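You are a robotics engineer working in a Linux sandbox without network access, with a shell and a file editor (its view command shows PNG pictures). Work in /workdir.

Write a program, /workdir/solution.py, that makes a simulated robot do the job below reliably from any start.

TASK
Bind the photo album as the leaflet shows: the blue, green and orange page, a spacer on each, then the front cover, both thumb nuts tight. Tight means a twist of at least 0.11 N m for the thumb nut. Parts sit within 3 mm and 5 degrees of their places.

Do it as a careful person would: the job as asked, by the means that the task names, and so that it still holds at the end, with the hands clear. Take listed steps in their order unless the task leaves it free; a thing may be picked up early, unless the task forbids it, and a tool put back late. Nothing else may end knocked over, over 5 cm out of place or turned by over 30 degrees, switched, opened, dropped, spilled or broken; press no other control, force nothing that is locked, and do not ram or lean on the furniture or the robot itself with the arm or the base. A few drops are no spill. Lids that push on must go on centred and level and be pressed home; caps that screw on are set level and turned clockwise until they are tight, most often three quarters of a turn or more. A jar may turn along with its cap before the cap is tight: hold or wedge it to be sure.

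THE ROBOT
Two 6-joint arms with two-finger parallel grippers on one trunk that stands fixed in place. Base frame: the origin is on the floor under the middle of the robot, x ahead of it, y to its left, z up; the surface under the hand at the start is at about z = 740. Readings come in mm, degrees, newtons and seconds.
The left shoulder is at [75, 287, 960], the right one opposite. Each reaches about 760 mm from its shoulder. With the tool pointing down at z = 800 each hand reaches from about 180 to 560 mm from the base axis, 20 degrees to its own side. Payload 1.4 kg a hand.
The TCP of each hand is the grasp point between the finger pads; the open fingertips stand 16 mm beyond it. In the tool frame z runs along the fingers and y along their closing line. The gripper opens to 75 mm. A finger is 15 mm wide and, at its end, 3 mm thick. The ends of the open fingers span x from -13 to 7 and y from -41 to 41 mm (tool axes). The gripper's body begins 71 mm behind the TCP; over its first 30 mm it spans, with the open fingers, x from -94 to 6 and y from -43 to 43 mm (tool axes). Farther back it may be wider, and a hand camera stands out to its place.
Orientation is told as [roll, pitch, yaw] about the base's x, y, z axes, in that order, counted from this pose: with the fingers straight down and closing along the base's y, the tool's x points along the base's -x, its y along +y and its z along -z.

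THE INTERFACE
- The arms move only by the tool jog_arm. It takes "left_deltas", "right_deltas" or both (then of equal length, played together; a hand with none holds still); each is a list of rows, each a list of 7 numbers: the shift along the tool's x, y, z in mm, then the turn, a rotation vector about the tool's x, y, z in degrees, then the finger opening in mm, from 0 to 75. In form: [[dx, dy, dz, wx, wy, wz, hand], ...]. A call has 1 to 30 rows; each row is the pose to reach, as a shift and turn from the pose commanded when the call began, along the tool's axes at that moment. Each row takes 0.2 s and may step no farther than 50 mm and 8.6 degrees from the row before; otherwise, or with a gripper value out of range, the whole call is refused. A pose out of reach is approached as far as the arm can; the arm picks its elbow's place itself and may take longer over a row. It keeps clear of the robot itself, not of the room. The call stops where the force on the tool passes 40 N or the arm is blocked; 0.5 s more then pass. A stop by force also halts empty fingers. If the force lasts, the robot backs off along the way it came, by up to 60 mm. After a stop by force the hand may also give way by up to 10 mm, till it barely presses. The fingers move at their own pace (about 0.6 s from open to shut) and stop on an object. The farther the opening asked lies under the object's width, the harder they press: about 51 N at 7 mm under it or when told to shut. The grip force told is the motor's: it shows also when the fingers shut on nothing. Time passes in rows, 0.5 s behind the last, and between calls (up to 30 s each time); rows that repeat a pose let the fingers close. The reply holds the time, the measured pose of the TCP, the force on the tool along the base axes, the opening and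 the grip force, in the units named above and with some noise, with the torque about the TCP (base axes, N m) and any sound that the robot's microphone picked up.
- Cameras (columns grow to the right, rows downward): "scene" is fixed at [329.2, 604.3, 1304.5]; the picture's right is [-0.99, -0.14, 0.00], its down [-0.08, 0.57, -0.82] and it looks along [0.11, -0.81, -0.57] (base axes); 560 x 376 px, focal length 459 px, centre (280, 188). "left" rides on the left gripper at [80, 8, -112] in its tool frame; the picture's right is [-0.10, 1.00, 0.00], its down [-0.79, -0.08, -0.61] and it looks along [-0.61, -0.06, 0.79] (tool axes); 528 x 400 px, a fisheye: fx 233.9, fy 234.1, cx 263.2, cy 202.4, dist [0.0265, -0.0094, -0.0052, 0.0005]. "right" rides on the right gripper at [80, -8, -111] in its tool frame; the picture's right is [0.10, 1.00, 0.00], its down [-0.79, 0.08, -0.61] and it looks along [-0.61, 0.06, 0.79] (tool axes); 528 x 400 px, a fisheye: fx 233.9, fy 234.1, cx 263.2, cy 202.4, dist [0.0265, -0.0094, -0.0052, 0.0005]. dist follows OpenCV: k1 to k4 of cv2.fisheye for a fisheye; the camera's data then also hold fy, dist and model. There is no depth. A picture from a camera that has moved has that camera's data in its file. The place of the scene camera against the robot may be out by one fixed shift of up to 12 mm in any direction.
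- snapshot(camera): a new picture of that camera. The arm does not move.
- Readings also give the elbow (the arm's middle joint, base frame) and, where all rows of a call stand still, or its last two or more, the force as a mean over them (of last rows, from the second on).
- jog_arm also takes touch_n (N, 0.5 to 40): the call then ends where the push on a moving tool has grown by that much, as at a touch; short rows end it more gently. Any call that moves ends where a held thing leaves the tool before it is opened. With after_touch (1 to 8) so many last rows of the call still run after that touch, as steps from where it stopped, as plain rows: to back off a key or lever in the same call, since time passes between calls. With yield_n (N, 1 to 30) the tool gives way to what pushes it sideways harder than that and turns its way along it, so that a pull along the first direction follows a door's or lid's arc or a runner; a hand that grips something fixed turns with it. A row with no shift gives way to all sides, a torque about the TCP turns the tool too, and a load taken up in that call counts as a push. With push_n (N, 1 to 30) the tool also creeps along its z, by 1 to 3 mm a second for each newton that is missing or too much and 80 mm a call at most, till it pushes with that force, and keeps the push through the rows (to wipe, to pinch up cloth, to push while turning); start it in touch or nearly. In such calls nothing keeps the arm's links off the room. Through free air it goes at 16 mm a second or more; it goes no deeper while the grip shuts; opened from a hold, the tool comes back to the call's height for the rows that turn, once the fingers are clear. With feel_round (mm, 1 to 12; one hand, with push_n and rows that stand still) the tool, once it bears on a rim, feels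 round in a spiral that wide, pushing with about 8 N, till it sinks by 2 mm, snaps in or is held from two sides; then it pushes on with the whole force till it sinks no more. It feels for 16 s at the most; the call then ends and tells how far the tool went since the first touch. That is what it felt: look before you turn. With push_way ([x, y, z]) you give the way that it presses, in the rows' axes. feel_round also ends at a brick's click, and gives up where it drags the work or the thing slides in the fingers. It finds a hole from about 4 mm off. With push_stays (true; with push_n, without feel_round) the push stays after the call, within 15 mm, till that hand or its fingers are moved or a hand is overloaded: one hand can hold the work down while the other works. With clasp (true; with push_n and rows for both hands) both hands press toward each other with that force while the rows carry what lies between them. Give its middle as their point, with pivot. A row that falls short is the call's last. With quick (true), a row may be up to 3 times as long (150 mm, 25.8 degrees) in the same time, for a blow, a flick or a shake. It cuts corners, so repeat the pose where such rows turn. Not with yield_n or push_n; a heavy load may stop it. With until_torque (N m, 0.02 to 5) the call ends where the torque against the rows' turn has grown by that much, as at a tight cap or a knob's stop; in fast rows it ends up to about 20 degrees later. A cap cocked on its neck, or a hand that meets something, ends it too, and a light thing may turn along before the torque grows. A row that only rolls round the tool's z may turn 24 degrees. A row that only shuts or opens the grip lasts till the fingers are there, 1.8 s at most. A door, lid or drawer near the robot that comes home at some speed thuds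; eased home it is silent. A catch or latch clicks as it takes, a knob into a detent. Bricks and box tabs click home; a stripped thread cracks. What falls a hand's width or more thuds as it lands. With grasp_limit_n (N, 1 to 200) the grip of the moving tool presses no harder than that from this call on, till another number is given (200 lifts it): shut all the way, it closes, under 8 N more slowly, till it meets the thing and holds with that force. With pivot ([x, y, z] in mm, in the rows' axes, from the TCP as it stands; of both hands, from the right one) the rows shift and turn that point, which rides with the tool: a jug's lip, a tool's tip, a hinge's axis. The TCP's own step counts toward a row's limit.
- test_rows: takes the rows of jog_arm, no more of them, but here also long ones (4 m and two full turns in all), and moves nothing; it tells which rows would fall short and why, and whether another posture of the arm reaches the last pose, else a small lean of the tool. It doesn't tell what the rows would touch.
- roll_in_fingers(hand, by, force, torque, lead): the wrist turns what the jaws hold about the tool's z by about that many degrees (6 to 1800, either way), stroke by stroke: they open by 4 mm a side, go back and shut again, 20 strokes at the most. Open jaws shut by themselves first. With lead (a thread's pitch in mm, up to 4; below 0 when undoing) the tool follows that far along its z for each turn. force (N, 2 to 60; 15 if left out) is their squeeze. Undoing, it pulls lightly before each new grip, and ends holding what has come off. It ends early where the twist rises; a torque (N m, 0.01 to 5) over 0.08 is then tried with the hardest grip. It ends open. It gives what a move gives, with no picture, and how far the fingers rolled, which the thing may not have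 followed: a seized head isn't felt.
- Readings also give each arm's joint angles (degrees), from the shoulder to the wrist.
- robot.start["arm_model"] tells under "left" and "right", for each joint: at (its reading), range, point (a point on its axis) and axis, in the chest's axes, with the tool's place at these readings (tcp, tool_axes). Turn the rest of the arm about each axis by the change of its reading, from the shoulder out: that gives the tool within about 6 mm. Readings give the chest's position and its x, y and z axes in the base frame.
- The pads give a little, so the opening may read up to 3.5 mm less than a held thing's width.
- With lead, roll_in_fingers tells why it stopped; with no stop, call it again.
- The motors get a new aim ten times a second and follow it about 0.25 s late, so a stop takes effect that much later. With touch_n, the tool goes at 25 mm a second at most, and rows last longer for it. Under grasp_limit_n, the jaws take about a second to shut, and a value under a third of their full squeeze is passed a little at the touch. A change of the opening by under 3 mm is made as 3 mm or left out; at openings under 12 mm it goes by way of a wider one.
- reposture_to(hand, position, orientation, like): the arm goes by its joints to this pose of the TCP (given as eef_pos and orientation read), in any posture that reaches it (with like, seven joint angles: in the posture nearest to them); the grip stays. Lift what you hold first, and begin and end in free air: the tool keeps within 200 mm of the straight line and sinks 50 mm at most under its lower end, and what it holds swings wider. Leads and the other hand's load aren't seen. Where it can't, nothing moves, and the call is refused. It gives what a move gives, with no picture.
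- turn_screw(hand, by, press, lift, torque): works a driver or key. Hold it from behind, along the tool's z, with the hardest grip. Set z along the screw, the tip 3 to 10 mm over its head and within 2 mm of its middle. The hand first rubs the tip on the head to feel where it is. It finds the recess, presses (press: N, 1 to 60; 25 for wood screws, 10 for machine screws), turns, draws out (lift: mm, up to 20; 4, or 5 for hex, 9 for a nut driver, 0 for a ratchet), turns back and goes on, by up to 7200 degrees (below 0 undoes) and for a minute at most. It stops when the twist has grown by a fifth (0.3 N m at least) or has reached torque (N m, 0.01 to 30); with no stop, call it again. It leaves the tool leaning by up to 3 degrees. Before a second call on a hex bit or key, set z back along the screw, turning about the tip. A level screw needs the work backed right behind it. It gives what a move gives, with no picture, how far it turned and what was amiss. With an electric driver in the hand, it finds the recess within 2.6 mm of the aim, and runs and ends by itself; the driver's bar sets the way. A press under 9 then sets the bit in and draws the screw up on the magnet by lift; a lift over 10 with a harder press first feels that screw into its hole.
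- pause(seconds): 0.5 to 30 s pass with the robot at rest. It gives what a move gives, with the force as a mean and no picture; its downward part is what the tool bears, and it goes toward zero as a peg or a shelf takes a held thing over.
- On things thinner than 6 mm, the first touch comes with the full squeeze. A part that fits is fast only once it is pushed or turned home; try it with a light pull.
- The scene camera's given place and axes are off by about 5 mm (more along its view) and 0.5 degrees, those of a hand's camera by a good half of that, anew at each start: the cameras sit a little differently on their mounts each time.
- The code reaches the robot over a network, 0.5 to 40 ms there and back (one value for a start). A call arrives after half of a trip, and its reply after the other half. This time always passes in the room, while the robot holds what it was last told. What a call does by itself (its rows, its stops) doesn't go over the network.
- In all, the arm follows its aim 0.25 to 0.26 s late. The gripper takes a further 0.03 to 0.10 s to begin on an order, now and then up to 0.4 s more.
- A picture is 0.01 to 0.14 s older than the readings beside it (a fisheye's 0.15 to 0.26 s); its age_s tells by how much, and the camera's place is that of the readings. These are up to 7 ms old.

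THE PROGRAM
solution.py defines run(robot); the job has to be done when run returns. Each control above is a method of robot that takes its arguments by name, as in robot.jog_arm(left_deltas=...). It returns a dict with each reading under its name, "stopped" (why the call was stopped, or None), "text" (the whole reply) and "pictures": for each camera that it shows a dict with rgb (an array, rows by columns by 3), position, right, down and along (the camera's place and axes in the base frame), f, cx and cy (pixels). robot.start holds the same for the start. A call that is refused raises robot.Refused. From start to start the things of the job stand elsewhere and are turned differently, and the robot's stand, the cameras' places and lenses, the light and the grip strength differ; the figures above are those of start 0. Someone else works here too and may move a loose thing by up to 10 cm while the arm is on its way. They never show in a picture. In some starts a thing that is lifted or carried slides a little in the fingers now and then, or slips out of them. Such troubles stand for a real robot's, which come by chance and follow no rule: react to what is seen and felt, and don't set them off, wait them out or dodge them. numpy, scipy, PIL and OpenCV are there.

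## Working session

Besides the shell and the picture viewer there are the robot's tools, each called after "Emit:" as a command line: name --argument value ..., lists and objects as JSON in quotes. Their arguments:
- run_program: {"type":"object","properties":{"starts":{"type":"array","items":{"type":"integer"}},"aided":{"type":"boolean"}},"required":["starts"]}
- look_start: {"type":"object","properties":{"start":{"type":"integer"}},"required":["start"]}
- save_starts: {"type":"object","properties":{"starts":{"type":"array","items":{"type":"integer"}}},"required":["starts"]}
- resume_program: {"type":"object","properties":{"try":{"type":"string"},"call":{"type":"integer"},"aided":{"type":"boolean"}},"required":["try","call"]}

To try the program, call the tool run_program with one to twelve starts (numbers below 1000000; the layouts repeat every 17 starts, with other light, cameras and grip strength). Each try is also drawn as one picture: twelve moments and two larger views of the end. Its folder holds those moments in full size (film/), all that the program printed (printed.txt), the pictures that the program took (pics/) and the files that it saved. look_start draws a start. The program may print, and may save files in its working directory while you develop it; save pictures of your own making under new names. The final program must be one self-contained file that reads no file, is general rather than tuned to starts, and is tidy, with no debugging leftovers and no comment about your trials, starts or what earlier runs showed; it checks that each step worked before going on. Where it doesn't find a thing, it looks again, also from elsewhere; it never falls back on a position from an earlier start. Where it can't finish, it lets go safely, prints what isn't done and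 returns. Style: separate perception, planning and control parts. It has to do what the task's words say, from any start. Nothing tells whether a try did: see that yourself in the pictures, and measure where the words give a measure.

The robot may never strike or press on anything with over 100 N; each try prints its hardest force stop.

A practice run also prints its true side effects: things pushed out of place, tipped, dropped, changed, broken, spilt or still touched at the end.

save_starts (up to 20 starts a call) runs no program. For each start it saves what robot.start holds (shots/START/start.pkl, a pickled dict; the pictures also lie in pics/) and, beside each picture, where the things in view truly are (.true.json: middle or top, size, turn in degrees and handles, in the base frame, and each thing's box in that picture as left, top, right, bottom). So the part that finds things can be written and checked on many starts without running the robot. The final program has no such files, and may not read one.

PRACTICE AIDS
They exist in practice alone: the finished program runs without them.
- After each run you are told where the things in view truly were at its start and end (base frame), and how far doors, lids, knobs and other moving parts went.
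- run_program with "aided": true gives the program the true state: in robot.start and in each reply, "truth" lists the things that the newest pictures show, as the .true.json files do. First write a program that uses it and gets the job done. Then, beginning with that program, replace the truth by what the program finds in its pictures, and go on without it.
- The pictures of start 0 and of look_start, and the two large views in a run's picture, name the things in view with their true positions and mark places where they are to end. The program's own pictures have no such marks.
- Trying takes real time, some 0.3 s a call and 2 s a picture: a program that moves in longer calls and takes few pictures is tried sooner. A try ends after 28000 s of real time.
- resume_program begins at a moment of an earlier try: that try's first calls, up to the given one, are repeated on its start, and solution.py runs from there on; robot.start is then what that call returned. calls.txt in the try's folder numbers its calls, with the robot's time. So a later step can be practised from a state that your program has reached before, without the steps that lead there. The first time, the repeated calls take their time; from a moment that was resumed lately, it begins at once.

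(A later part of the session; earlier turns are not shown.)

```bash
cd /workdir/dev; cat p3_vision.py
```

```text
# ======================================================================
# Perception: pictures, drawing the model, and fitting it to edges
# ======================================================================

class Picture:
    """A camera picture with its lens; `hidden` marks the pixels that tell nothing of the room."""

    def __init__(self, data):
        self.rgb = np.asarray(data['rgb'], np.float32)
        self.focal = np.array([data['f'], data.get('fy', data['f'])])
        self.centre = np.array([data['cx'], data['cy']])
        self.fisheye = data.get('model') == 'fisheye'
        self.dist = np.array(data.get('dist', np.zeros(4)))
        axes = np.c_[data['right'], data['down'], data['along']]
        self.told_pose = pose_of(Rotation.from_matrix(axes).as_matrix(), data['position'])
        self.height, self.width = self.rgb.shape[:2]
        self.hidden = np.zeros((self.height, self.width), np.uint8)
        if self.fisheye:
            rows, columns = np.mgrid[:self.height, :self.width]
            self.hidden[np.hypot(columns - self.centre[0], rows - self.centre[1]) > 1.09 * self.focal[0]] = 1

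    def project(self, points):
        """Pixels of points given in the camera's frame."""
        radius = np.hypot(points[..., 0], points[..., 1]) + 1e-9
        angle = np.arctan2(radius, points[..., 2])
        if self.fisheye:
            square = np.minimum(angle, 1.4) ** 2
            spread = angle * (1 + square * np.polyval(self.dist[::-1], square))
        else:
            spread = np.tan(np.minimum(angle, 1.4))
        return points[..., :2] * (spread / radius)[..., None] * self.focal + self.centre

    def shows(self, pixels):
        column, row = np.round(pixels[..., 0]).astype(int), np.round(pixels[..., 1]).astype(int)
        inside = (column > 0) & (row > 0) & (column < self.width - 1) & (row < self.height - 1)
        return inside & (self.hidden[row.clip(0, self.height - 1), column.clip(0, self.width - 1)] == 0)


def sample(image, pixels):
    pixels = pixels.astype(np.float32)
    return cv2.remap(image, pixels[..., 0], pixels[..., 1], cv2.INTER_LINEAR, borderMode=cv2.BORDER_REPLICATE)


def hues(rgb):
    """Red against blue and green against both, which a shadow does not change much."""
    red, green, blue = np.moveaxis(cv2.GaussianBlur(rgb, (0, 0), 0.8), 2, 0)
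    return np.dstack([red - blue, 1.3 * green - 0.65 * (red + blue)]) / (red + green + blue + 30)[..., None]


def cosine(seen, drawn, noise):
    return np.mean(seen * drawn) / np.sqrt((np.mean(seen ** 2) + noise ** 2) * (np.mean(drawn ** 2) + noise ** 2))


class Drawing:
    """What the camera should see of the parts at the given poses."""
    SCALE = 3

    def __init__(self, picture, camera, poses, ground=TABLE):
        self.first_paint, self.heights, colours, faces = {}, [TABLE_Z], [ground], []
        for name, pose in poses.items():
            shape = SHAPES[kind_of(name)]
            self.first_paint[name] = len(colours)
            pixels = picture.project(apply(inverse(camera) @ pose, np.vstack(shape.faces)))
            pixels = np.round(((pixels + 0.5) * self.SCALE - 0.5) * 16).astype(np.int32)
            outlines = np.split(pixels, np.cumsum([len(f) for f in shape.faces])[:-1])
            faces += [(pose[2, 3] + face[0, 2], len(colours) + paint, outline)
                      for face, paint, outline in zip(shape.faces, shape.paint_of, outlines)]
            colours += shape.colours
            self.heights += [pose[2, 3] + height for height in shape.heights]
        self.ids = np.zeros((picture.height * self.SCALE, picture.width * self.SCALE), np.uint16)
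        for _, paint, outline in sorted(faces, key=lambda face: face[:2]):
            cv2.fillPoly(self.ids, [outline], paint, shift=4)
        self.rgb = cv2.resize(np.array(colours, np.uint8).take(self.ids, 0), (picture.width, picture.height),
                              interpolation=cv2.INTER_AREA).astype(np.float32)

    def area_of(self, name):
        ids = self.ids[1::self.SCALE, 1::self.SCALE]
        return (ids >= self.first_paint[name]) & (ids < self.first_paint[name] + len(SHAPES[kind_of(name)].colours))

    def id_at(self, pixels):
        column, row = np.round((pixels + 0.5) * self.SCALE - 0.5).astype(int).T
        return self.ids[row.clip(0, self.ids.shape[0] - 1), column.clip(0, self.ids.shape[1] - 1)]

    def height_at(self, pixels):
        return np.take(self.heights, self.id_at(pixels))


class Edges:
    """The visible edge samples of the model, each with its likeness to the picture along its normal."""
    FAINTEST = 2.0

    def __init__(self, picture, camera, poses, tracked, reach, blur):
        self.drawing = drawing = Drawing(picture, camera, poses)
        step = 0.5 if blur < 0.5 else blur * 0.6
        half = 7 if blur < 0.5 else 5
        found = [self.visible(picture, camera, poses[name], name, drawing, half * step, blur) for name in tracked]
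        self.names = list(tracked)
        self.owner = np.concatenate([np.full(len(f[0]), k) for k, f in enumerate(found)]).astype(int)
        samples, self.pixels, self.normals, self.share = (np.concatenate(column) for column in zip(*found))
        self.points, self.shiny = samples['point'], samples['shiny']
        count = int(np.ceil(reach / step))
        self.shifts = np.arange(-count, count + 1) * step
        self.likeness = self.belief = np.zeros((len(self.owner), len(self.shifts)))
        self.contrast = np.zeros(len(self.owner))
        if len(self.owner):
            drawn = cv2.GaussianBlur(drawing.rgb, (0, 0), np.hypot(blur, 1.0))
            seen = cv2.GaussianBlur(picture.rgb, (0, 0), blur) if blur >= 0.5 else picture.rgb
            self.compare(picture, drawn, seen, step, half, count)

    @staticmethod
    def visible(picture, camera, pose, name, drawing, margin, blur):
        """A part's samples that are in plain view, with their pixels, their normals and the share that each
        counts for. A plain side blurs the edge above it, so a sharp look goes by the foot of that side."""
        samples, to_camera = SHAPES[kind_of(name)].samples, inverse(camera) @ pose
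        pixels = picture.project(apply(to_camera, samples['point']))
        tangents = picture.project(apply(to_camera, samples['point'] + 0.1 * samples['tangent'])) - pixels
        normals = tangents[:, ::-1] * (1, -1) / (np.linalg.norm(tangents, axis=1, keepdims=True) + 1e-9)
        paint = samples['paint'] + drawing.first_paint[name]
        outward = np.subtract(*(drawing.id_at(pixels + way * normals) == paint for way in (-0.5, 0.5)), dtype=int)
        keep = (outward != 0) & picture.shows(pixels + margin * normals) & picture.shows(pixels - margin * normals)
        if blur > 1.2:
            keep &= ~samples['fine']
        elif blur < 0.9:
            feet = picture.project(apply(to_camera, samples['point'] - np.outer(samples['wall'], (0, 0, 1))))
            breadth = ((feet - pixels) * normals).sum(1) * outward
            keep &= np.where(samples['wall'] < 0, breadth < -2.0, breadth < 0.7)
        else:
            keep &= samples['wall'] >= 0
        share = np.minimum(1, np.linalg.norm(tangents, axis=1) / 0.1 * samples['length'] / 8)
        return samples[keep], pixels[keep], normals[keep], share[keep]

    def of(self, *names):
        return np.isin(self.owner, [k for k, name in enumerate(self.names) if name in names])

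    def profiles(self, image, offsets):
        line = self.pixels[:, None] + offsets[None, :, None] * self.normals[:, None]
        sideways = (self.normals[:, ::-1] * (1, -1))[:, None]
        return sum(sample(image, line + k * sideways) for k in (-0.8, 0, 0.8)) / 3

    def compare(self, picture, drawn, seen, step, half, count):
        """Likeness goes by the profile's form alone; belief by its colours, with much room for shadows."""
        window = np.cos(np.arange(-half, half + 1) / (half + 1) * np.pi / 2).astype(np.float32)
        window /= window.sum()
        expected = self.profiles(drawn, np.arange(-half, half + 1) * step).transpose(0, 2, 1)
        level = expected @ window
        root = np.sqrt(window)
        left, size, form = np.linalg.svd((expected - level[..., None]) * root, full_matrices=False)
        self.contrast = size[:, 0] / np.sqrt(3)
        strip = self.profiles(seen, np.arange(-half - count, half + count + 1) * step)
        strip = np.lib.stride_tricks.sliding_window_view(strip, 2 * half + 1, axis=1)
        mean = strip @ window
        variance = np.maximum((strip ** 2) @ window - mean ** 2, 0).mean(2)
        amount = np.einsum('nscw,nw->nsc', strip, form[:, 0] * root)
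        floor = 2.0 + (np.where(self.shiny, 0.04, 0.15) * self.contrast)[:, None] ** 2
        self.likeness = np.sqrt((amount ** 2).mean(2) / (variance + floor))
        self.likeness *= picture.shows(self.pixels[:, None] + self.shifts[None, :, None] * self.normals[:, None])
        self.likeness[self.contrast < self.FAINTEST] = 0
        wanted = (left[:, :, 0] * size[:, :1] / (level + 15))[:, None]
        odd = amount / (mean + 15) - wanted
        strength = np.abs(wanted).max(2)
        self.belief = np.exp(-0.5 * (odd.mean(2) / np.minimum(0.3, 0.015 + 2.0 * strength)) ** 2
                             - 0.5 * (odd.std(2) / (0.025 + 0.6 * wanted.std(2))) ** 2)
        self.belief[self.shiny] = np.minimum(1, amount[self.shiny].std(2) / (mean[self.shiny].mean(2) + 15) / 0.04)

    def peaks(self):
        """Per sample, the shifts at which the likeness peaks and their worth (zero elsewhere)."""
        before, here, after = self.likeness[:, :-2], self.likeness[:, 1:-1], self.likeness[:, 2:]
        is_peak = (here > before) & (here >= after) & (here > 0.55) & (before != 0) & (after != 0)
        is_peak &= self.belief[:, 1:-1] > 0.08
        bend = np.where(is_peak, before - 2 * here + after, -1)
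        shift = self.shifts[1:-1] + 0.5 * (before - after) / bend * (self.shifts[1] - self.shifts[0])
        return np.where(is_peak, shift, 0), np.where(is_peak, here, 0) ** 4 * self.belief[:, 1:-1]


class Fit:
    """Moves the camera and the parts until their drawn edges lie on those of the picture.

    `spread` gives, for 'camera' and for each part that may move, the six standard deviations
    (mm, degrees) of its starting pose. A `held` part rides along with the camera."""
    FINE = ((4, 0.6), (2.5, 0))
    MEDIUM = ((10, 1.5), (5, 0.8), (2.5, 0), (2.5, 0))
    COARSE = ((26, 3.0), (12, 1.8), (6, 1.0), (3, 0), (2.5, 0))
    WIDE = ((40, 4.0),) + COARSE
    EDGE_NOISE = 1.0

    def __init__(self, picture, camera, poses, spread, levels, tracked=None, held=None):
        self.picture, self.spread, self.held = picture, spread, held
        self.poses = dict(poses, camera=camera)
        self.start = dict(self.poses)
        tracked = list(poses) if tracked is None else tracked
        for reach, blur in levels:
            parts = {name: self.poses[name] for name in poses}
            self.edges = Edges(picture, self.poses['camera'], parts, tracked, reach, blur)
            self.settle(reach, max(0.6, 0.7 * blur))
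        self.camera = self.poses.pop('camera')

    def offsets(self, world):
        pixels = self.picture.project(apply(inverse(self.poses['camera']), world))
        return ((pixels - self.edges.pixels) * self.edges.normals).sum(1)

    def linearise(self):
        """How far each edge sample has moved along its normal, and how that changes with each free pose."""
        world = np.zeros_like(self.edges.points)
        for name in self.edges.names:
            world[self.edges.of(name)] = apply(self.poses[name], self.edges.points[self.edges.of(name)])
        now = self.offsets(world)
        gradient = np.stack([(self.offsets(world + 0.01 * axis) - now) / 0.01 for axis in np.eye(3)], 1)
        blocks = []
        for name in self.spread:
            sense = -1.0 * ~self.edges.of(self.held) if name == 'camera' else self.edges.of(name)
            lever = np.radians(np.cross(world - self.poses[name][:3, 3], gradient))
            blocks.append(np.c_[gradient, lever] * sense[:, None])
        return now, np.hstack(blocks)

    def settle(self, reach, tolerance):
        shift, worth = self.edges.peaks()
        rows = np.arange(len(shift))
        prior = np.concatenate([np.maximum(spread, 1e-4) for spread in self.spread.values()]) ** -2.0
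        for width in np.r_[np.geomspace(max(reach * 0.6, tolerance), tolerance, 6), tolerance]:
            now, jacobian = self.linearise()
            weights = worth / (1 + ((shift - now[:, None]) / width) ** 2) ** 2
            best = weights.argmax(1)
            self.worth = worth[rows, best]
            self.miss = np.where(self.worth > 0, shift[rows, best] - now, 99.0)
            weight = weights[rows, best] * self.edges.share / max(self.EDGE_NOISE, width) ** 2
            away = np.concatenate([difference(self.poses[name], self.start[name]) for name in self.spread])
            self.information = jacobian.T @ (jacobian * weight[:, None]) + np.diag(prior)
            steps = np.linalg.solve(self.information, jacobian.T @ (weight * self.miss) - prior * away)
            before = self.poses['camera']
            for name, step in zip(self.spread, steps.reshape(-1, 6)):
                self.poses[name] = nudged(self.poses[name], step)
            if self.held:
                ride = self.poses['camera'] @ inverse(before)
                self.poses[self.held], self.start[self.held] = ride @ self.poses[self.held], ride @ self.start[self.held]

    def support(self, *names):
        """How many clear edge samples of these parts are in view, and how well (0 to 1) the picture bears them out."""
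        own = self.edges.of(*names) & (self.edges.contrast >= 8.0)
        agreement = np.sqrt(self.worth[own]) * np.exp(-0.5 * (self.miss[own] / 0.9) ** 2)
        return int(own.sum()), agreement @ self.edges.share[own] / max(1, self.edges.share[own].sum())

    def resemblance(self, name):
        """How well (-1 to 1) the hues of picture and drawing agree on a part, and in their pattern round it."""
        area, shown = self.edges.drawing.area_of(name), self.picture.hidden == 0
        if not (area & shown).any():
            return 0.0, 0.0
        seen, drawn = (hues(image) for image in (self.picture.rgb, self.edges.drawing.rgb))
        around = shown & (cv2.distanceTransform(np.uint8(~area), cv2.DIST_L2, 3) < 2 + 0.2 * np.sqrt(area.sum()))
        on_part = cosine(seen[area & shown].mean(0), drawn[area & shown].mean(0), 0.03)
        pattern = cosine(seen[around] - seen[around].mean(0), drawn[around] - drawn[around].mean(0), 0.01)
        return on_part, pattern

    def doubt(self, name):
        """The standard deviations that remain of a free pose."""
        return np.sqrt(np.diag(np.linalg.inv(self.information))).reshape(-1, 6)[list(self.spread).index(name)]


class Plan:
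    """A view straight down on a level plane, for seeking parts whose place is not known."""

    def __init__(self, middle, half_size, step):
        self.step, self.z = step, middle[2]
        self.height, self.width = 2 * np.ceil(np.divide(half_size, step)).astype(int) + 1
        self.corner = np.asarray(middle[:2]) + step * np.array([self.height // 2, self.width // 2])

    def project(self, points):
        return (self.corner - points[..., :2])[..., ::-1] / self.step

    def place(self, row, column):
        x, y = self.corner[0] - row * self.step, self.corner[1] - column * self.step
        return np.stack([x, y, np.full(np.shape(x), self.z)], -1)

    def pixels_in(self, picture, camera):
        return picture.project(apply(inverse(camera), self.place(*np.mgrid[:self.height, :self.width])))

    @staticmethod
    def features(rgb):
        brightness = np.log(cv2.GaussianBlur(rgb.sum(2), (0, 0), 0.8) + 30)
        return np.dstack([hues(rgb), 0.15 * (brightness - cv2.GaussianBlur(brightness, (0, 0), 4))])

    def candidates(self, picture, camera, template_poses, yaws, radius, ground, count):
        """The best (x, y, yaw) for a group of parts that is given about the origin."""
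        pixels = self.pixels_in(picture, camera)
        known = picture.shows(pixels).astype(np.float32)
        seen = self.features(sample(picture.rgb, pixels)) * known[..., None]
        patch = Plan((0, 0, self.z), radius, self.step)
        scores = []
        for yaw in yaws:
            drawing = Drawing(patch, np.eye(4), {name: flat_pose(0, 0, 0, yaw) @ pose
                                                 for name, pose in template_poses.items()}, ground)
            mask = cv2.dilate(np.float32(sum(drawing.area_of(name) for name in template_poses)), np.ones((7, 7)))
            scores.append(correlation(seen, known, self.features(drawing.rgb), mask))
        scores, best = np.array(scores), []
        for _ in range(count):
            k, row, column = np.unravel_index(scores.argmax(), scores.shape)
            best.append((*self.place(row, column)[:2], yaws[k]))
            alike = np.abs(wrap(np.asarray(yaws) - yaws[k])) < 25
            scores[alike, max(0, row - 5):row + 6, max(0, column - 5):column + 6] = -1
        return best


def correlation(image, known, template, mask):
    """The normalised correlation of a masked template with the known pixels of an image, at each pixel."""
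    def sums(values, kernel):
        return cv2.filter2D(values, -1, kernel, borderType=cv2.BORDER_CONSTANT)

    area = np.maximum(sums(known, mask), 1)
    product = image_spread = template_spread = 0
    for seen, wanted in zip(cv2.split(image), cv2.split(template)):
        seen_sum, wanted_sum = sums(seen, mask), sums(known, wanted * mask)
        product = product + sums(seen, wanted * mask) - seen_sum * wanted_sum / area
        image_spread = image_spread + sums(seen ** 2, mask) - seen_sum ** 2 / area
        template_spread = template_spread + sums(known, wanted ** 2 * mask) - wanted_sum ** 2 / area
    floor = 1e-4 * mask.sum()
    return product / np.sqrt((np.abs(image_spread) + floor) * (np.abs(template_spread) + floor)) \
        * np.sqrt(area / mask.sum())


class Gripper:
    """The gripper as its own camera sees it: what it hides, and where the camera sits on it."""
    # Outline of one finger (tool frame, y counted from the pad): the pad's far edge, then the back.
    PAD_EDGE = np.array([(4.6, 0.15, 15.4), (-3.9, 0.15, 15.5), (-9.9, 0.3, 10.1), (-18.9, 0.6, 1.0),
                         (-34.0, 1.2, -19.0), (-44.3, 1.6, -32.0)])
    BACK_EDGE = np.array([(6.8, 2.6, 15.5), (6.9, 4.5, 5.0), (7.0, 7.5, -12.0), (7.05, 15.4, -31.0),
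                          (7.1, 22.4, -48.0)])
    ROOT = np.array([(7.1, 26, -58), (7.1, 26, -66), (-60, 26, -75), (-90, 0, -75)])

    def __init__(self, mount):
        self.told_mount = self.mount = mount

    def mask(self, picture, opening, margin=3):
        to_camera = inverse(self.mount)
        hidden = np.zeros_like(picture.hidden)
        finger = np.vstack([self.PAD_EDGE[::-1], self.BACK_EDGE, self.ROOT]) + (0, opening / 2, 0)
        body = np.array([(7, y, -59) for y in np.linspace(-64, 64, 9)] + [(7, 64, -200), (7, -64, -200)])
        for outline in (finger, finger * (1, -1, 1), body):
            cv2.fillPoly(hidden, [np.round(picture.project(apply(to_camera, outline))).astype(np.int32)], 1)
        picture.hidden |= cv2.dilate(hidden, cv2.getStructuringElement(cv2.MORPH_ELLIPSE, (2 * margin + 1,) * 2))

    def outline(self, opening):
        points, tangents = [], []
        for line, sense in ((self.PAD_EDGE, 1), (self.BACK_EDGE, -1)):
            for side in (1, -1):
                corners = (line + (0, opening / 2, 0)) * (1, side, 1)
                for a, b in zip(corners, corners[1:]):
                    count = int(np.linalg.norm(b - a) / 2.5)
                    points.append(a + np.outer((np.arange(count) + 0.5) / count, b - a))
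                    tangents.append(np.tile((b - a) * sense * side, (count, 1)))
        return np.vstack(points), np.vstack(tangents)

    def calibrate(self, views):
        """Fits the camera's mount to the dark fingers in (picture, opening) views; gives the share that fits."""
        prior = np.array([3, 3, 3, 0.25, 0.25, 0.25]) ** -2.0
        for reach in (12, 8, 5, 3, 2, 2):
            found = [self.rim(picture, opening, reach) for picture, opening in views]
            for _ in range(3):
                def misses(mount):
                    return np.concatenate([((picture.project(apply(inverse(mount), points)) - pixels) * normals).sum(1)
                                           for picture, points, pixels, normals, _ in found])
                miss = misses(self.mount)
                jacobian = np.stack([(misses(nudged(self.mount, 0.01 * e)) - miss) / 0.01 for e in np.eye(6)], 1)
                weight = np.concatenate([f[4] for f in found]) / (1 + (3 * miss / reach) ** 2) ** 2 * 2
                step = np.linalg.solve(jacobian.T @ (jacobian * weight[:, None]) + np.diag(prior),
                                       -jacobian.T @ (weight * miss) - prior * difference(self.mount, self.told_mount))
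                self.mount = nudged(self.mount, step)
        return np.mean((np.abs(miss) < 0.7) & (weight > 0))

    def rim(self, picture, opening, reach):
        points, tangents = self.outline(opening)
        to_camera = inverse(self.mount)
        pixels = picture.project(apply(to_camera, points))
        along = picture.project(apply(to_camera, points + 0.01 * tangents)) - pixels
        normals = along[:, ::-1] * (-1, 1) / np.linalg.norm(along, axis=1, keepdims=True)
        offsets = np.arange(-reach - 1, reach + 1.01, 0.25)
        profile = sample(cv2.GaussianBlur(picture.rgb.max(2), (0, 0), 0.7),
                         pixels[:, None] + offsets[None, :, None] * normals[:, None])
        rise = (profile[:, 8:] - profile[:, :-8]) * (profile[:, :-8] < 110)
        best = rise.argmax(1)
        height = rise[np.arange(len(best)), best]
        weight = ((height > 20) & (best > 0) & (best < rise.shape[1] - 1)) * np.minimum(1, height / 60) ** 2
        return picture, points, pixels + offsets[4:-4][best][:, None] * normals, normals, weight
```

```bash
cd /workdir/dev; cat p3_world.py p4_kin.py
```

```text
# ======================================================================
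# Perception: finding the things and keeping track of them
# ======================================================================

def spread_of(level, height=0.01, tilt=0.01, yaw=0.01):
    return np.array([level, level, height, tilt, tilt, yaw])


CAMERA_NEAR, CAMERA_FAR = spread_of(3, 3, 1, 1), spread_of(15, 15, 4, 4)
LYING, LEANING, TUMBLED = spread_of(4, 0.5, 0.4, 4), spread_of(4, 3, 3, 4), spread_of(10, 12, 10, 8)
STACKED, THREADED = spread_of(0.8, 0.2, 0.2, 0.8), spread_of(0.7, 3, 1.5, 1)
GRIPPED, BETWEEN_BLOCKS = spread_of(1, 1, 2, 2), spread_of(0.8, yaw=0.6)

# For each kind, the least that a picture must offer: edge samples in view, their support for a part
# that is being followed, and their support and the likeness of the colours for a part that is sought.
Proof = namedtuple('Proof', 'count followed sought pattern')
PROOFS = {
    'back': Proof(30, 0.4, 0.55, 0.7), 'front': Proof(70, 0.36, 0.37, 0.84),
    'blue': Proof(70, 0.42, 0.48, 0.73), 'green': Proof(70, 0.4, 0.42, 0.72), 'orange': Proof(70, 0.42, 0.48, 0.73),
    'spacer': Proof(25, 0.45, 0.62, 0.85), 'nut': Proof(10, 0.25, 0.45, 0.76),
}


def spread_for(name, spread):
    """A nut shows too little for its tilt or turn to be told, and its height only where a post holds it."""
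    if kind_of(name) != 'nut':
        return spread
    return spread_of(0.3, 3) if spread is THREADED else spread_of(spread[0])


def confirmed(fit, name, sought=False):
    """Whether the picture bears out a part where the fit has put it."""
    proof = PROOFS[kind_of(name)]
    (count, support), (hue, pattern) = fit.support(name), fit.resemblance(name)
    if count < proof.count or hue < 0.6:
        return False
    return support >= proof.sought and pattern >= proof.pattern if sought else support >= proof.followed


class Relief:
    """How high the known things stand, anywhere on the table."""

    def __init__(self, poses):
        self.board = poses['board']
        self.plan = Plan(self.board[:3, 3], (300, 460), 2.0)
        self.drawing = Drawing(self.plan, np.eye(4), poses)

    def under(self, points):
        return self.drawing.height_at(self.plan.project(points))


def find_board(picture, camera, layout):
    """The pose of the board, on which things lie as in `layout`, if the camera is where it is thought to be."""
    plan = Plan((430, 0, MAT_Z + 4), (330, 620), 5)
    for x, y, yaw in plan.candidates(picture, camera, layout, np.arange(-32, 33, 4), (300, 360), TABLE, 4):
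        board = flat_pose(x, y, MAT_Z, yaw)
        poses = {name: board @ pose for name, pose in layout.items()}
        fit = Fit(picture, camera, poses, {'camera': CAMERA_FAR}, Fit.WIDE)
        count, support = fit.support(*layout)
        if count > 400 and support > 0.45:
            return camera @ inverse(fit.camera) @ board
    return None


def guesses_for(picture, camera, others, name):
    """Level poses, low down and as high as the posts, at which the picture looks much like a part."""
    kind, board, eye = kind_of(name), others['board'], camera[:3, 3]
    step, period, radius = {'nut': (1.5, 10, 16), 'spacer': (2.0, 180, 62)}.get(kind, (3.0, 360, 100))
    ground = Drawing(picture, camera, others)
    for level in (MAT_Z + KIT[name][2], MAT_Z + 38):
        plan = Plan((*board[:2, 3], level + THICKNESS[kind]), (250, 420), step)
        yaws = np.arange(0, period, 10)
        for x, y, yaw in plan.candidates(picture, camera, {name: np.eye(4)}, yaws, (radius,) * 2, MAT, 4):
            guess = flat_pose(x, y, level, yaw)
            if kind == 'nut':
                z = np.percentile(ground.height_at(picture.project(apply(inverse(camera) @ guess, footprint(kind, -4)))), 60)
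                guess = shifted(guess, *((x, y, plan.z) - eye) * (z - level) / (plan.z - eye[2]))
            if apply(inverse(board), guess[:3, 3])[0] < BOARD_SIZE[0] / 2 + 15:
                yield guess


def best_fit(picture, camera, others, name, guesses, spread, sought):
    """The pose, fitted from one of the guesses on, at which the picture bears a part out best; or None."""
    best, best_score = None, 0.0
    for guess in guesses:
        fit = Fit(picture, camera, {**others, name: guess}, {name: spread_for(name, spread)}, Fit.COARSE[1:], [name])
        pose, score = fit.poses[name], fit.support(name)[1] + fit.resemblance(name)[1]
        note_candidate(name, fit, spread, score)  # dev
        if score > best_score and confirmed(fit, name, sought):
            best, best_score = pose, score
    return best


class Scene:
    """Where the things are. The `unsure` ones have to be sought before a hand goes for them."""

    def __init__(self):
        self.poses = {name: flat_pose(*place) for name, place in KIT.items()}
        self.unsure, self.stacked = set(KIT) - {'board'}, []
        self.held = self.in_hand = self.as_gripped = None
        self.slid = False

    def layout(self):
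        return {name: inverse(self.poses['board']) @ pose for name, pose in self.poses.items()}

    def place_board(self, pose):
        board = flat_pose(pose[0, 3], pose[1, 3], MAT_Z, yaw_of(pose))
        self.poses = {name: board @ on_board for name, on_board in self.layout().items()}

    def without(self, name):
        return {other: pose for other, pose in self.poses.items() if other != name}

    def goal(self, name):
        back = self.poses['back']
        return flat_pose(back[0, 3], back[1, 3], MAT_Z, yaw_of(back)) @ flat_pose(*ALBUM[name])

    def on_posts(self, name):
        if name not in ALBUM:
            return False
        misses = hole_misses(kind_of(name), self.poses[name], self.goal(name))
        return np.linalg.norm(misses[:, :2], axis=1).max() < 2.8 and misses[:, 2].max() < POST_TOP - ALBUM[name][2] - 1.8

    def height(self, name):
        """How far a part's holes are above their places."""
        return hole_misses(kind_of(name), self.poses[name], self.goal(name))[:, 2].max()

    def in_place(self, name):
        return self.on_posts(name) and (kind_of(name) == 'nut' or -3.0 < self.height(name) < 1.8)

    def spread_at_rest(self, name):
        """How far a part that is not held may be from its noted pose."""
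        return THREADED if self.on_posts(name) else LYING if tilt_of(self.poses[name]) < 0.01 else LEANING

    def put(self, name, pose):
        """Notes a part's pose; one that lies nearly flat on what is under it is taken to do so exactly."""
        self.poses[name] = pose
        if name != self.held:
            underside = apply(pose, footprint(kind_of(name), -3))
            level = Relief(self.without(name)).under(underside).max()
            if np.abs(underside[:, 2] - level).max() < 2.4:
                self.poses[name] = flat_pose(pose[0, 3], pose[1, 3], level, yaw_of(pose))

    def seen_from(self, arm):
        """The held part's pose in the tool's frame. The fingers centre a nut better than a picture tells."""
        pose = inverse(arm.pose) @ self.poses[self.held]
        return shifted(pose, y=-pose[1, 3]) if kind_of(self.held) == 'nut' else pose

    def hold(self, name, arm):
        self.held, self.slid = name, False
        self.in_hand = self.as_gripped = self.seen_from(arm)

    def note_grip(self, arm):
        seen = self.seen_from(arm)
        slip = difference(seen, self.as_gripped)
        if np.linalg.norm(slip[:3]) > 1.8 or np.linalg.norm(slip[3:]) > 2.5:
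            say('SLID', slip)  # dev
            self.as_gripped, self.slid = seen, True
        self.in_hand = self.as_gripped if kind_of(self.held) == 'nut' else seen

    def follow(self, arm):
        """Carries the held part along with the arm's readings."""
        if self.held:
            self.poses[self.held] = arm.pose @ self.in_hand

    def seek(self, picture, camera, name):
        """Looks for a part on the posts, then where it was last seen and everywhere else; tells if it is found."""
        others, pose = self.without(name), None
        drawing = Drawing(picture, camera, others)
        for twin in others:
            if kind_of(twin) == kind_of(name):
                picture.hidden |= drawing.area_of(twin)
        if name in ALBUM:
            threaded = [shifted(self.goal(name), z=z) for z in np.arange(0, POST_TOP - ALBUM[name][2] + 2, 4.5)]
            pose = best_fit(picture, camera, others, name, threaded, THREADED, sought=not self.on_posts(name))
            if pose is not None and np.abs(hole_misses(kind_of(name), pose, self.goal(name))[:, :2]).max() > 2:
                pose = None
        if pose is None:
            guesses = [self.poses[name], *guesses_for(picture, camera, others, name)]
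            pose = best_fit(picture, camera, others, name, guesses, TUMBLED, sought=True)
        if pose is not None:
            say('found', name, pose[:3, 3], yaw_of(pose), tilt_of(pose), 'moved', difference(pose, self.poses[name]))  # dev
            self.put(name, pose)
            self.unsure.remove(name)
        return pose is not None

    def compare(self, picture, arm, spreads, needed, sought):
        """Fits the arm's camera and the parts in `spreads` to a picture, more widely if the room or a `needed`
        part does not match at once. Gives the room's support, the fit, and the parts that it does not bear out."""
        room = [name for name in self.poses
                if name != self.held and (name in (*spreads, 'board', 'back') or name not in self.unsure)]
        poses = {name: self.poses[name] for name in room}
        if self.held:
            poses[self.held] = arm.pose @ self.as_gripped
        first, results = Fit.MEDIUM if arm.bias.knows(arm.joints) else Fit.COARSE, []
        for levels, camera_spread, slack in ((first, CAMERA_NEAR, 1), (Fit.WIDE, CAMERA_FAR, 4)):
            free = {'camera': camera_spread, **dict.fromkeys(self.stacked, STACKED)}
            free.update({name: spread_for(name, spread) * (slack if name in needed and spread is not THREADED else 1)
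                         for name, spread in spreads.items()})
            fit = Fit(picture, arm.camera, poses, free, levels, held=self.held)
            count, support = fit.support(*room)
            unseen = {name for name in spreads if not confirmed(fit, name, sought)}
            report_look(self, arm, fit, spreads, needed, unseen, count, support)  # dev
            results.append((support if count > 150 else 0.0, fit, unseen))
            if results[-1][0] > 0.46 and not unseen.intersection(needed):
                break
        return max(results, key=lambda result: result[0] - 0.1 * len(result[2].intersection(needed)))

    def update(self, picture, arm, spreads, needed=(), sought=False):
        """Keeps what a picture bears out of the arm's pose, the held part and the parts in `spreads`;
        gives the names of the parts that it does not bear out."""
        self.poses.update({name: self.goal(name) for name in self.stacked})
        if self.held:
            spreads = {**spreads, self.held: GRIPPED}
        support, fit, unseen = self.compare(picture, arm, spreads, needed, sought)
        if support < 0.38:
            board = find_board(picture, arm.camera, self.layout())
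            if board is not None and np.linalg.norm((board - self.poses['board'])[:3, 3]) < 50:
                arm.bias.learn(arm.joints, self.poses['board'] @ inverse(board) @ arm.camera, arm.gripper.mount)
                support, fit, unseen = self.compare(picture, arm, spreads, needed, sought)
        if support < 0.38:
            self.unsure.add('board')
            raise Trouble('the board is not where it was')
        arm.bias.learn(arm.joints, fit.camera, arm.gripper.mount)
        for name in spreads.keys() - unseen:
            self.put(name, fit.poses[name])
        if self.held and self.held not in unseen:
            self.note_grip(arm)
        self.follow(arm)
        return unseen


# ======================================================================
# Planning: the arm's kinematics
# ======================================================================

class Chain:
    """The six moving joints of an arm."""

    def __init__(self, model, chest):
        self.used = [k for k, axis in enumerate(model['axis']) if np.any(axis)]
        self.zero = np.array(model['at'])[self.used]
        self.low, self.high = np.array(model['range'])[self.used].T
        self.points = apply(chest, np.array(model['point'])[self.used])
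        axes = np.array(model['axis'])[self.used] @ chest[:3, :3].T
        self.axes = axes / np.linalg.norm(axes, axis=1, keepdims=True)
        self.tool = chest @ pose_of(Rotation.from_matrix(np.array(model['tool_axes']).T).as_matrix(), model['tcp'])

    def unfold(self, joints):
        """The tool's pose and its Jacobian (mm and degrees per degree)."""
        turns = Rotation.from_rotvec(self.axes * (joints - self.zero)[:, None], degrees=True).as_matrix()
        carried, points, axes = np.eye(4), [], []
        for point, axis, rotation in zip(self.points, self.axes, turns):
            points.append(apply(carried, point))
            axes.append(carried[:3, :3] @ axis)
            carried = carried @ pose_of(rotation, point - rotation @ point)
        tool = carried @ self.tool
        return tool, np.vstack([np.radians(np.cross(axes, tool[:3, 3] - points)).T, np.transpose(axes)])

    def forward(self, joints):
        return self.unfold(joints)[0]

    def solve(self, target, joints):
        """The joint angles for a pose, sought from `joints` on; None where it is out of reach."""
        weight = np.array([1, 1, 1, 3, 3, 3.0])
        for _ in range(40):
            tool, jacobian = self.unfold(joints)
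            error = difference(target, tool) * weight
            if np.abs(error).max() < 0.005:
                return joints
            jacobian = jacobian * weight[:, None]
            step = np.linalg.solve(jacobian.T @ jacobian + 1e-3 * np.eye(6), jacobian.T @ error)
            joints = joints + step * min(1.0, 20 / np.abs(step).max())
        return None


class Bias:
    """What lies between the joints' readings and the tool's true pose, learnt from the hand's camera:
    an offset of each joint, a shift of the whole arm, and the rest that the last picture left."""
    PRIOR = np.array([2, 2, 2, 2, 2, 4, 14, 14, 3.0]) ** -2.0
    NOISE = np.array([1.5, 1.5, 1.5, 0.3, 0.3, 0.3])

    def __init__(self, chain):
        self.chain, self.views = chain, []
        self.offsets, self.shift, self.rest = np.zeros(6), np.zeros(3), np.zeros(6)

    def true_pose(self, joints):
        return nudged(shifted(self.chain.forward(joints + self.offsets), *self.shift), self.rest)

    def joints_for(self, pose, near):
        joints = self.chain.solve(shifted(nudged(pose, -self.rest), *-self.shift), near + self.offsets)
        return None if joints is None else joints - self.offsets

    def knows(self, joints):
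        """Whether the last picture was taken near this posture."""
        return bool(self.views) and np.abs(self.views[-1][0] - joints).max() < 12

    def learn(self, joints, camera, mount):
        self.views = [view for view in self.views if np.abs(view[0] - joints).max() > 6] + [(joints, camera)]
        for _ in range(2):
            information, pull = np.diag(self.PRIOR), -self.PRIOR * np.r_[self.offsets, self.shift]
            for angles, seen in self.views:
                tool, jacobian = self.chain.unfold(angles + self.offsets)
                jacobian = np.c_[jacobian, np.eye(6, 3)] / self.NOISE[:, None]
                information += jacobian.T @ jacobian
                pull += jacobian.T @ (difference(seen @ inverse(mount), shifted(tool, *self.shift)) / self.NOISE)
            step = np.linalg.solve(information, pull)
            self.offsets, self.shift = self.offsets + step[:6], self.shift + step[6:]
        self.rest = np.zeros(6)
        self.rest = difference(camera @ inverse(mount), self.true_pose(joints))

    def strain(self, pose):
        """How awkward a pose is for the arm; infinite where it is out of reach or nearly so."""
        joints = self.joints_for(pose, self.chain.zero)
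        if joints is None:
            return np.inf
        margin = np.minimum(joints - self.chain.low, self.chain.high - joints).min()
        elbow = joints[2]
        if margin < 7 or elbow < 36:
            return np.inf
        near_body = max(0.0, 255 - pose[0, 3])
        return (max(0.0, 75 - elbow) / 20) ** 2 + (max(0.0, 25 - margin) / 12) ** 2 + (near_body / 10) ** 2
```

```bash
cd /workdir/dev; cat p5_plan.py p6_arm.py
```

```text
# ======================================================================
# Planning: grasps, carries, places to put things down, and views
# ======================================================================

FINGERTIP = 15.6
TRAVEL_Z = MAT_Z + POST_TOP + 47
FINGER_ROOM = 18.0
LEANS, TURNING_LEANS = (0, 7, 14, 21, 28, 35, -10), (0, 7, 14)

# For each kind: the handle's middle on the face that it stands on, its width, the yaws at which the
# fingers can close on it, and the turns about the upright that make no difference to the part.
Handle = namedtuple('Handle', 'foot width yaws turns')
HANDLES = {
    'blue': Handle((-12, -4, 3), 26.0, range(0, 360, 15), (0,)),
    'green': Handle((-12, -4, 3), 24.5, range(0, 360, 90), (0,)),
    'orange': Handle((-12, -4, 3), 26.0, range(30, 360, 60), (0,)),
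    'front': Handle((13, -8, 4), 38.0, (0, 180), (0,)),
    'spacer': Handle((0, 0, 0), 18.0, (0, 180), (0, 180)),
    'nut': Handle((0, 0, 1.5), 20.0, range(0, 360, 30), range(0, 360, 30)),
}

# An arm takes a part with a grasp and brings it to `end`, which is on the posts or on the way there.
Carry = namedtuple('Carry', 'cost arm grasp end')


def grasp_pose(kind, yaw, lean):
    """The tool's pose in a part's frame, with the fingertips just clear of the face under the handle."""
    rotation = tool_rotation(0, -lean, yaw)
    contact = np.array([1.3 + 0.1 * lean, 0, FINGERTIP])
    lowest = min((rotation @ ((x, 0, FINGERTIP) - contact))[2] for x in (-3.9, 6.8))
    return pose_of(rotation, np.add(HANDLES[kind].foot, (0, 0, 1.0 - lowest)) - rotation @ contact)


def raised(tool):
    return shifted(tool, z=max(0.0, TRAVEL_Z - tool[2, 3]))


def hindered(relief, tool, opening):
    """Whether something stands where the fingers or the camera are to be."""
    side = opening / 2 + 4
    fingers = [(x, y, FINGERTIP - max(0, -4 - x)) for x in range(-16, 9, 3) for y in np.linspace(-side, side, 17)]
    camera = [(x, y, -85) for x in range(60, 106, 3) for y in range(-36, 37, 3)]
    points = apply(tool, fingers + camera)
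    return np.any(relief.under(points) > points[:, 2] + 1.0)


def free_racks(relief, kind):
    """Poses at which a page or a cover can lie on a rack."""
    poses = [relief.board @ flat_pose(x, y, RACK_HEIGHT, yaw) for x, y in RACKS for yaw in range(0, 360, 30)]
    return [pose for pose in poses if kind not in ('nut', 'spacer')
            and relief.under(apply(pose, footprint(kind))).max() < pose[2, 3] + 0.5]


def free_mat(relief, kind):
    """Poses at which a part can lie on the bare mat, with room round it."""
    inner, outer = footprint(kind), footprint(kind, 16 if kind in ('nut', 'spacer') else 5)
    poses = [relief.board @ flat_pose(x, y, 0, yaw) for x in range(-115, 116, 15) for y in range(-280, 281, 15)
             for yaw in ((0,) if kind == 'nut' else (0, 90))]
    return [pose for pose in poses if relief.under(apply(pose, outer)).max() < MAT_Z + 0.5
            and relief.under(apply(pose, inner)).min() > MAT_Z - 0.5]


def grasp_costs(arms, kind, pose, relief=None):
    """{(arm, yaw, lean): cost} of the grasps with which a part can be reached at this pose, and lifted."""
    costs = {}
    for yaw in HANDLES[kind].yaws:
        for lean in LEANS:
            tool = pose @ grasp_pose(kind, yaw, lean)
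            extra = abs(heading_of(tool)) / 90 + (tilt_of(tool) / 20) ** 2
            if relief and hindered(relief, tool, HANDLES[kind].width + FINGER_ROOM):
                extra += 20 if hindered(relief, tool, HANDLES[kind].width + 6) else 4
            for arm in arms:
                strain = arm.bias.strain(tool)
                if strain < np.inf:
                    strain += arm.bias.strain(raised(tool))
                if strain < np.inf:
                    costs[arm, yaw, lean] = strain / 2 + extra
    return costs


def best_carry(kind, at_start, at_end, end):
    best = Carry(np.inf, None, None, None)
    for (arm, yaw, lean), cost in at_start.items():
        for twist in HANDLES[kind].turns:
            total = cost + at_end.get((arm, (yaw + twist) % 360, lean), np.inf)
            if total < best.cost:
                best = Carry(total, arm, grasp_pose(kind, yaw, lean), end @ flat_pose(0, 0, 0, twist))
    return best


def plan_carry(arms, scene, name):
    """The next carry that brings a part towards its goal, and whether it ends there. Where no grasp of
    either hand suits both ends, the part is put down on the way, to be taken anew."""
    kind, start, goal = kind_of(name), scene.poses[name], scene.goal(name)
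    relief = Relief(scene.without(name))
    at_start = grasp_costs(arms, kind, start, None if scene.on_posts(name) else relief)
    at_goal = {(arm, yaw, lean): cost + (max(0, lean - 14) / 5) ** 2
               for (arm, yaw, lean), cost in grasp_costs(arms, kind, goal).items()}
    if kind == 'nut':
        at_goal = {(arm, yaw, lean): cost for (arm, yaw, lean), cost in at_goal.items() if lean in TURNING_LEANS
                   and all((arm, (yaw - turned) % 360, lean) in at_goal for turned in (30, 60, 90))}
    best, direct = best_carry(kind, at_start, at_goal, goal), True
    detour = 4.0
    if best.cost > detour + min(at_start.values(), default=0) + min(at_goal.values(), default=0):
        on_mat = sorted(free_mat(relief, kind),
                        key=lambda pose: max(np.linalg.norm((pose[:3, 3] - arm.chain.points[0])[:2]) for arm in arms))
        for place in free_racks(relief, kind) + on_mat[:24:3]:
            at_place = grasp_costs(arms, kind, place)
            first, second = best_carry(kind, at_start, at_place, place), best_carry(kind, at_place, at_goal, goal)
            if first.cost + second.cost + detour < best.cost:
                best, direct = first._replace(cost=first.cost + second.cost + detour), False
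    if best.arm is None:
        raise Trouble(f'no hand can bring {name} to its place')
    return best, direct


def nearest_rest(arm, scene):
    """The nearest free place at which an arm can put down what it holds."""
    here, kind = scene.poses[scene.held], kind_of(scene.held)
    relief = Relief(scene.without(scene.held))
    places = [place @ flat_pose(0, 0, 0, twist) for place in free_racks(relief, kind) + free_mat(relief, kind)
              for twist in HANDLES[kind].turns]
    for place in sorted(places, key=lambda place: np.linalg.norm(difference(place, here))):
        tool = place @ inverse(scene.in_hand)
        if arm.bias.strain(tool) + arm.bias.strain(raised(tool)) < 8:
            return place
    raise Trouble(f'there is no place to put down {scene.held}')


def beside_posts(scene, pose, tool):
    """A pose near one over the posts at which the held part does not hide their tips from the camera."""
    if kind_of(scene.held) == 'nut':
        return shifted(pose, *turn([0, 0, heading_of(tool)]) @ (17, 0, 0))
    return shifted(pose, *scene.poses['back'][:3, :3] @ (0, -30, 0))


class Turning:
    """How a hand turns a nut: strokes from the `first` heading to the `last`, with the fingertips clear of the cover."""

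    def __init__(self, arm, seat, lean, first=0.0, last=0.0):
        self.arm, self.seat, self.lean, self.first, self.last = arm, seat, lean, first, last

    def tool(self, heading):
        return flat_pose(*self.seat[:2, 3], self.seat[2, 3] + 2.0, heading) @ grasp_pose('nut', 0, self.lean)

    def arc(self, start, end, pace):
        return [self.tool(heading) for heading in np.linspace(start, end, int(abs(end - start) / pace) + 2)[1:]]


def plan_turning(arms, seat):
    headings, options = np.arange(-165, 166, 15), []
    for arm in arms:
        for lean in TURNING_LEANS:
            tools = [Turning(arm, seat, lean).tool(heading) for heading in headings]
            strains = np.array([arm.bias.strain(tool) + arm.bias.strain(raised(tool)) for tool in tools]) / 2
            options += [(strains[k:k + count].max() + (lean / 7) ** 2 - count,
                         Turning(arm, seat, lean, headings[k + count - 1], headings[k]))
                        for count in range(7, 14) for k in range(len(headings) - count + 1)]
    cost, turning = min(options, key=lambda option: option[0])
    if cost == np.inf:
        raise Trouble('no hand can turn the nut')
    return turning


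def plan_view(arms, point, height):
    """An arm and a tool pose `height` above the mat, from which the camera looks past the fingertips at a point."""
    options = []
    for arm in arms:
        for yaw in range(-60, 61, 20):
            for lean in (0, 12, 24, -12, -24):
                rotation = tool_rotation(0, -lean, yaw)
                sight = rotation @ -arm.gripper.mount[:3, 3]
                tool = pose_of(rotation, (point[0], point[1], MAT_Z) + sight * height / sight[2])
                options.append((arm.bias.strain(tool) + abs(yaw) / 60 + (lean / 14) ** 2, arm, tool))
    cost, arm, tool = min(options, key=lambda option: option[0])
    if cost == np.inf:
        raise Trouble(f'no camera can be aimed at {np.round(point[:2])}')
    return arm, tool


def search_points(scene, name):
    """Where to look for a part: where it was last seen, round that, and then all over the board."""
    last = scene.poses[name][:3, 3]
    near = [last + step for step in ((0, 0, 0), (-70, 0, 0), (20, 80, 0), (20, -80, 0))]
    return near + list(apply(scene.poses['board'], [(x, y, 0) for y in (0, -260, 260) for x in (-110, 50)]))


# ======================================================================
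# Control: one arm
# ======================================================================

class Arm:
    """Moves an arm to true poses. Its joints stick, so exact poses are come at with a run-up from one side."""
    LAG = np.array([0.11, 0.45, 0.3, 0.35, 0.32, 0.19])
    RUN_UP = np.array([0.8, 1.6, 1.6, 1.6, 1.2, 1.0])
    TOUCH = 4.5  # N

    def __init__(self, robot, side):
        self.robot, self.side = robot, side
        chest = pose_of(np.array(robot.start['chest axes']).T, robot.start['chest position'])
        self.chain = Chain(robot.start['arm_model'][side], chest)
        self.bias = Bias(self.chain)
        self.note(robot.start)
        self.aim, self.grip, self.sense, self.sag = self.joints, 75.0, np.ones(6), np.zeros(6)
        self.parked = False
        camera = Picture(robot.start['pictures'][side]).told_pose
        self.gripper = Gripper(inverse(self.chain.forward(self.joints)) @ camera)

    def note(self, reply):
        told = pose_of(tool_rotation(*reply[f'{self.side}_orientation']), reply[f'{self.side}_eef_pos'])
        rounded = np.array(reply[f'{self.side}_joint angles'])[self.chain.used]
        exact = self.chain.solve(told, rounded)
        self.joints = rounded if exact is None else exact
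        self.opening = reply[f'{self.side}_opening']
        self.force = np.array(reply[f'{self.side}_wrist_force'])
        self.twist = reply[f'{self.side}_ft_torque'][2]

    @property
    def pose(self):
        return self.bias.true_pose(self.joints)

    @property
    def camera(self):
        return self.pose @ self.gripper.mount

    def picture(self):
        picture = Picture(self.robot.snapshot(camera=self.side)['pictures'][self.side])
        trace('snapshot', self, None)  # dev
        self.gripper.mask(picture, self.opening)
        return picture

    def joints_for(self, pose):
        """The joint angles to command for a pose, with allowance for how the arm has lately sagged."""
        joints = self.bias.joints_for(pose, self.chain.zero)
        if joints is None or np.any(joints < self.chain.low) or np.any(joints > self.chain.high):
            raise Trouble(f'the {self.side} arm does not reach {np.round(pose[:3, 3])}')
        return joints - self.sag

    def send(self, aims, expected=None, **options):
        """Plays one row for each set of joint angles. Gives True if the `expected` stop came."""
        self.parked = False
        for first in range(0, len(aims), 30):
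            command = inverse(self.chain.forward(self.aim))
            steps = [command @ self.chain.forward(aim) for aim in aims[first:first + 30]]
            rows = [[*map(float, np.r_[step[:3, 3], rotvec_of(step)]), float(self.grip)] for step in steps]
            try:
                reply = self.robot.jog_arm(**{f'{self.side}_deltas': rows}, **options)
            except self.robot.Refused as refusal:
                raise Trouble(f'the {self.side} arm refused a move: {refusal}')
            self.note(reply)
            stop = reply['stopped'] or ('fell short of a pose' if 'out of reach' in reply['text'] else None)
            self.aim = self.joints if stop else aims[first + len(rows) - 1]
            trace('jog', self, reply, rows=len(rows))  # dev
            if stop and expected and expected in stop:
                return True
            if stop:
                raise Trouble(f'the {self.side} arm {stop}')
        return False

    def line(self, start, end, pace):
        """Joint angles, row by row, that take the TCP straight from one posture to another at `pace` mm a row."""
        poses = [self.chain.forward(joints) for joints in np.linspace(start, end, 5)]
        way = (poses[-1] - poses[0])[:3, 3]
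        angle = sum(np.linalg.norm(difference(b, a)[3:]) for a, b in zip(poses, poses[1:]))
        count = int(np.ceil(max(np.linalg.norm(way) / pace, angle / 5.5, np.abs(end - start).max() / 5, 1)))
        shares = np.arange(1, count) / count
        if pace > 10:
            shares = (shares + 0.5 - 0.5 * np.cos(np.pi * shares)) / 2
        aims = []
        for share in shares:
            between = start + share * (end - start)
            aim = self.chain.solve(pose_of(self.chain.forward(between)[:3, :3], poses[0][:3, 3] + share * way), between)
            aims.append(between if aim is None else aim)
        return aims + [end]

    def aims_for(self, poses):
        """Joint angles to command for a row of poses, each a little beyond by what the joint will lag."""
        aims, last = [], self.aim
        for pose in poses:
            joints = self.joints_for(pose)
            aims.append(joints + self.LAG * np.tanh((joints - last) / 0.5))
            last = joints
        return aims

    def go(self, legs):
        """Goes through (joint angles, pace) legs and comes to rest."""
        aims = [self.aim]
        for aim, pace in legs:
            aims += self.line(aims[-1], aim, pace)
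        self.send(aims[1:] + aims[-1:])

    def move(self, *poses, pace=28.0):
        self.go([(aim, pace) for aim in self.aims_for(poses)])

    def settle(self, pose, via=()):
        """Comes down on a pose in free air so that each joint's friction acts the same way every time."""
        joints = self.joints_for(pose)
        rise = self.joints_for(shifted(pose, z=8)) - joints
        self.sense = np.r_[1, np.sign(rise[1:4]), 1, 1]
        aim = joints - self.LAG * self.sense
        above = aim + rise + self.RUN_UP * self.sense
        self.go([(on_way, 28.0) for on_way in self.aims_for(via)] + [(above, 20.0)] * 3 + [(aim, 2.5)])
        if self.force[2] > self.TOUCH:
            self.sag = np.zeros(6)
            raise Trouble(f'the {self.side} hand has come down on something')
        drift = self.joints - joints - self.sag
        self.sag = np.clip(self.sag + drift * (0.4 if np.abs(drift).max() < 0.6 else 0.8), -1.2, 1.2)
        say('    settled', drift, 'sag', self.sag, self.force)  # dev

    def sink(self, pose, pace=2.0):
        """Goes on downward after settle()."""
        self.go([(self.joints_for(pose) - self.LAG * self.sense, pace)])

    def set_grip(self, opening):
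        self.grip = opening
        self.send([self.aim] * 2)

    def swing(self, poses, grip, **options):
        """Sets the grip, then goes quickly through poses that are a row apart."""
        self.grip = grip
        return self.send([self.aim] + self.aims_for(poses), quick=True, **options)

    def rise(self):
        here = self.pose
        if here[2, 3] < TRAVEL_Z - 3:
            self.move(shifted(here, z=min(15, TRAVEL_Z - here[2, 3])), raised(here), pace=10)

    def park(self):
        if not self.parked:
            outward = 1 if self.side == 'left' else -1
            self.move(raised(self.pose), pose_of(tool_rotation(0, 0, 20 * outward), (270, 400 * outward, 960)))
            self.parked = True
```

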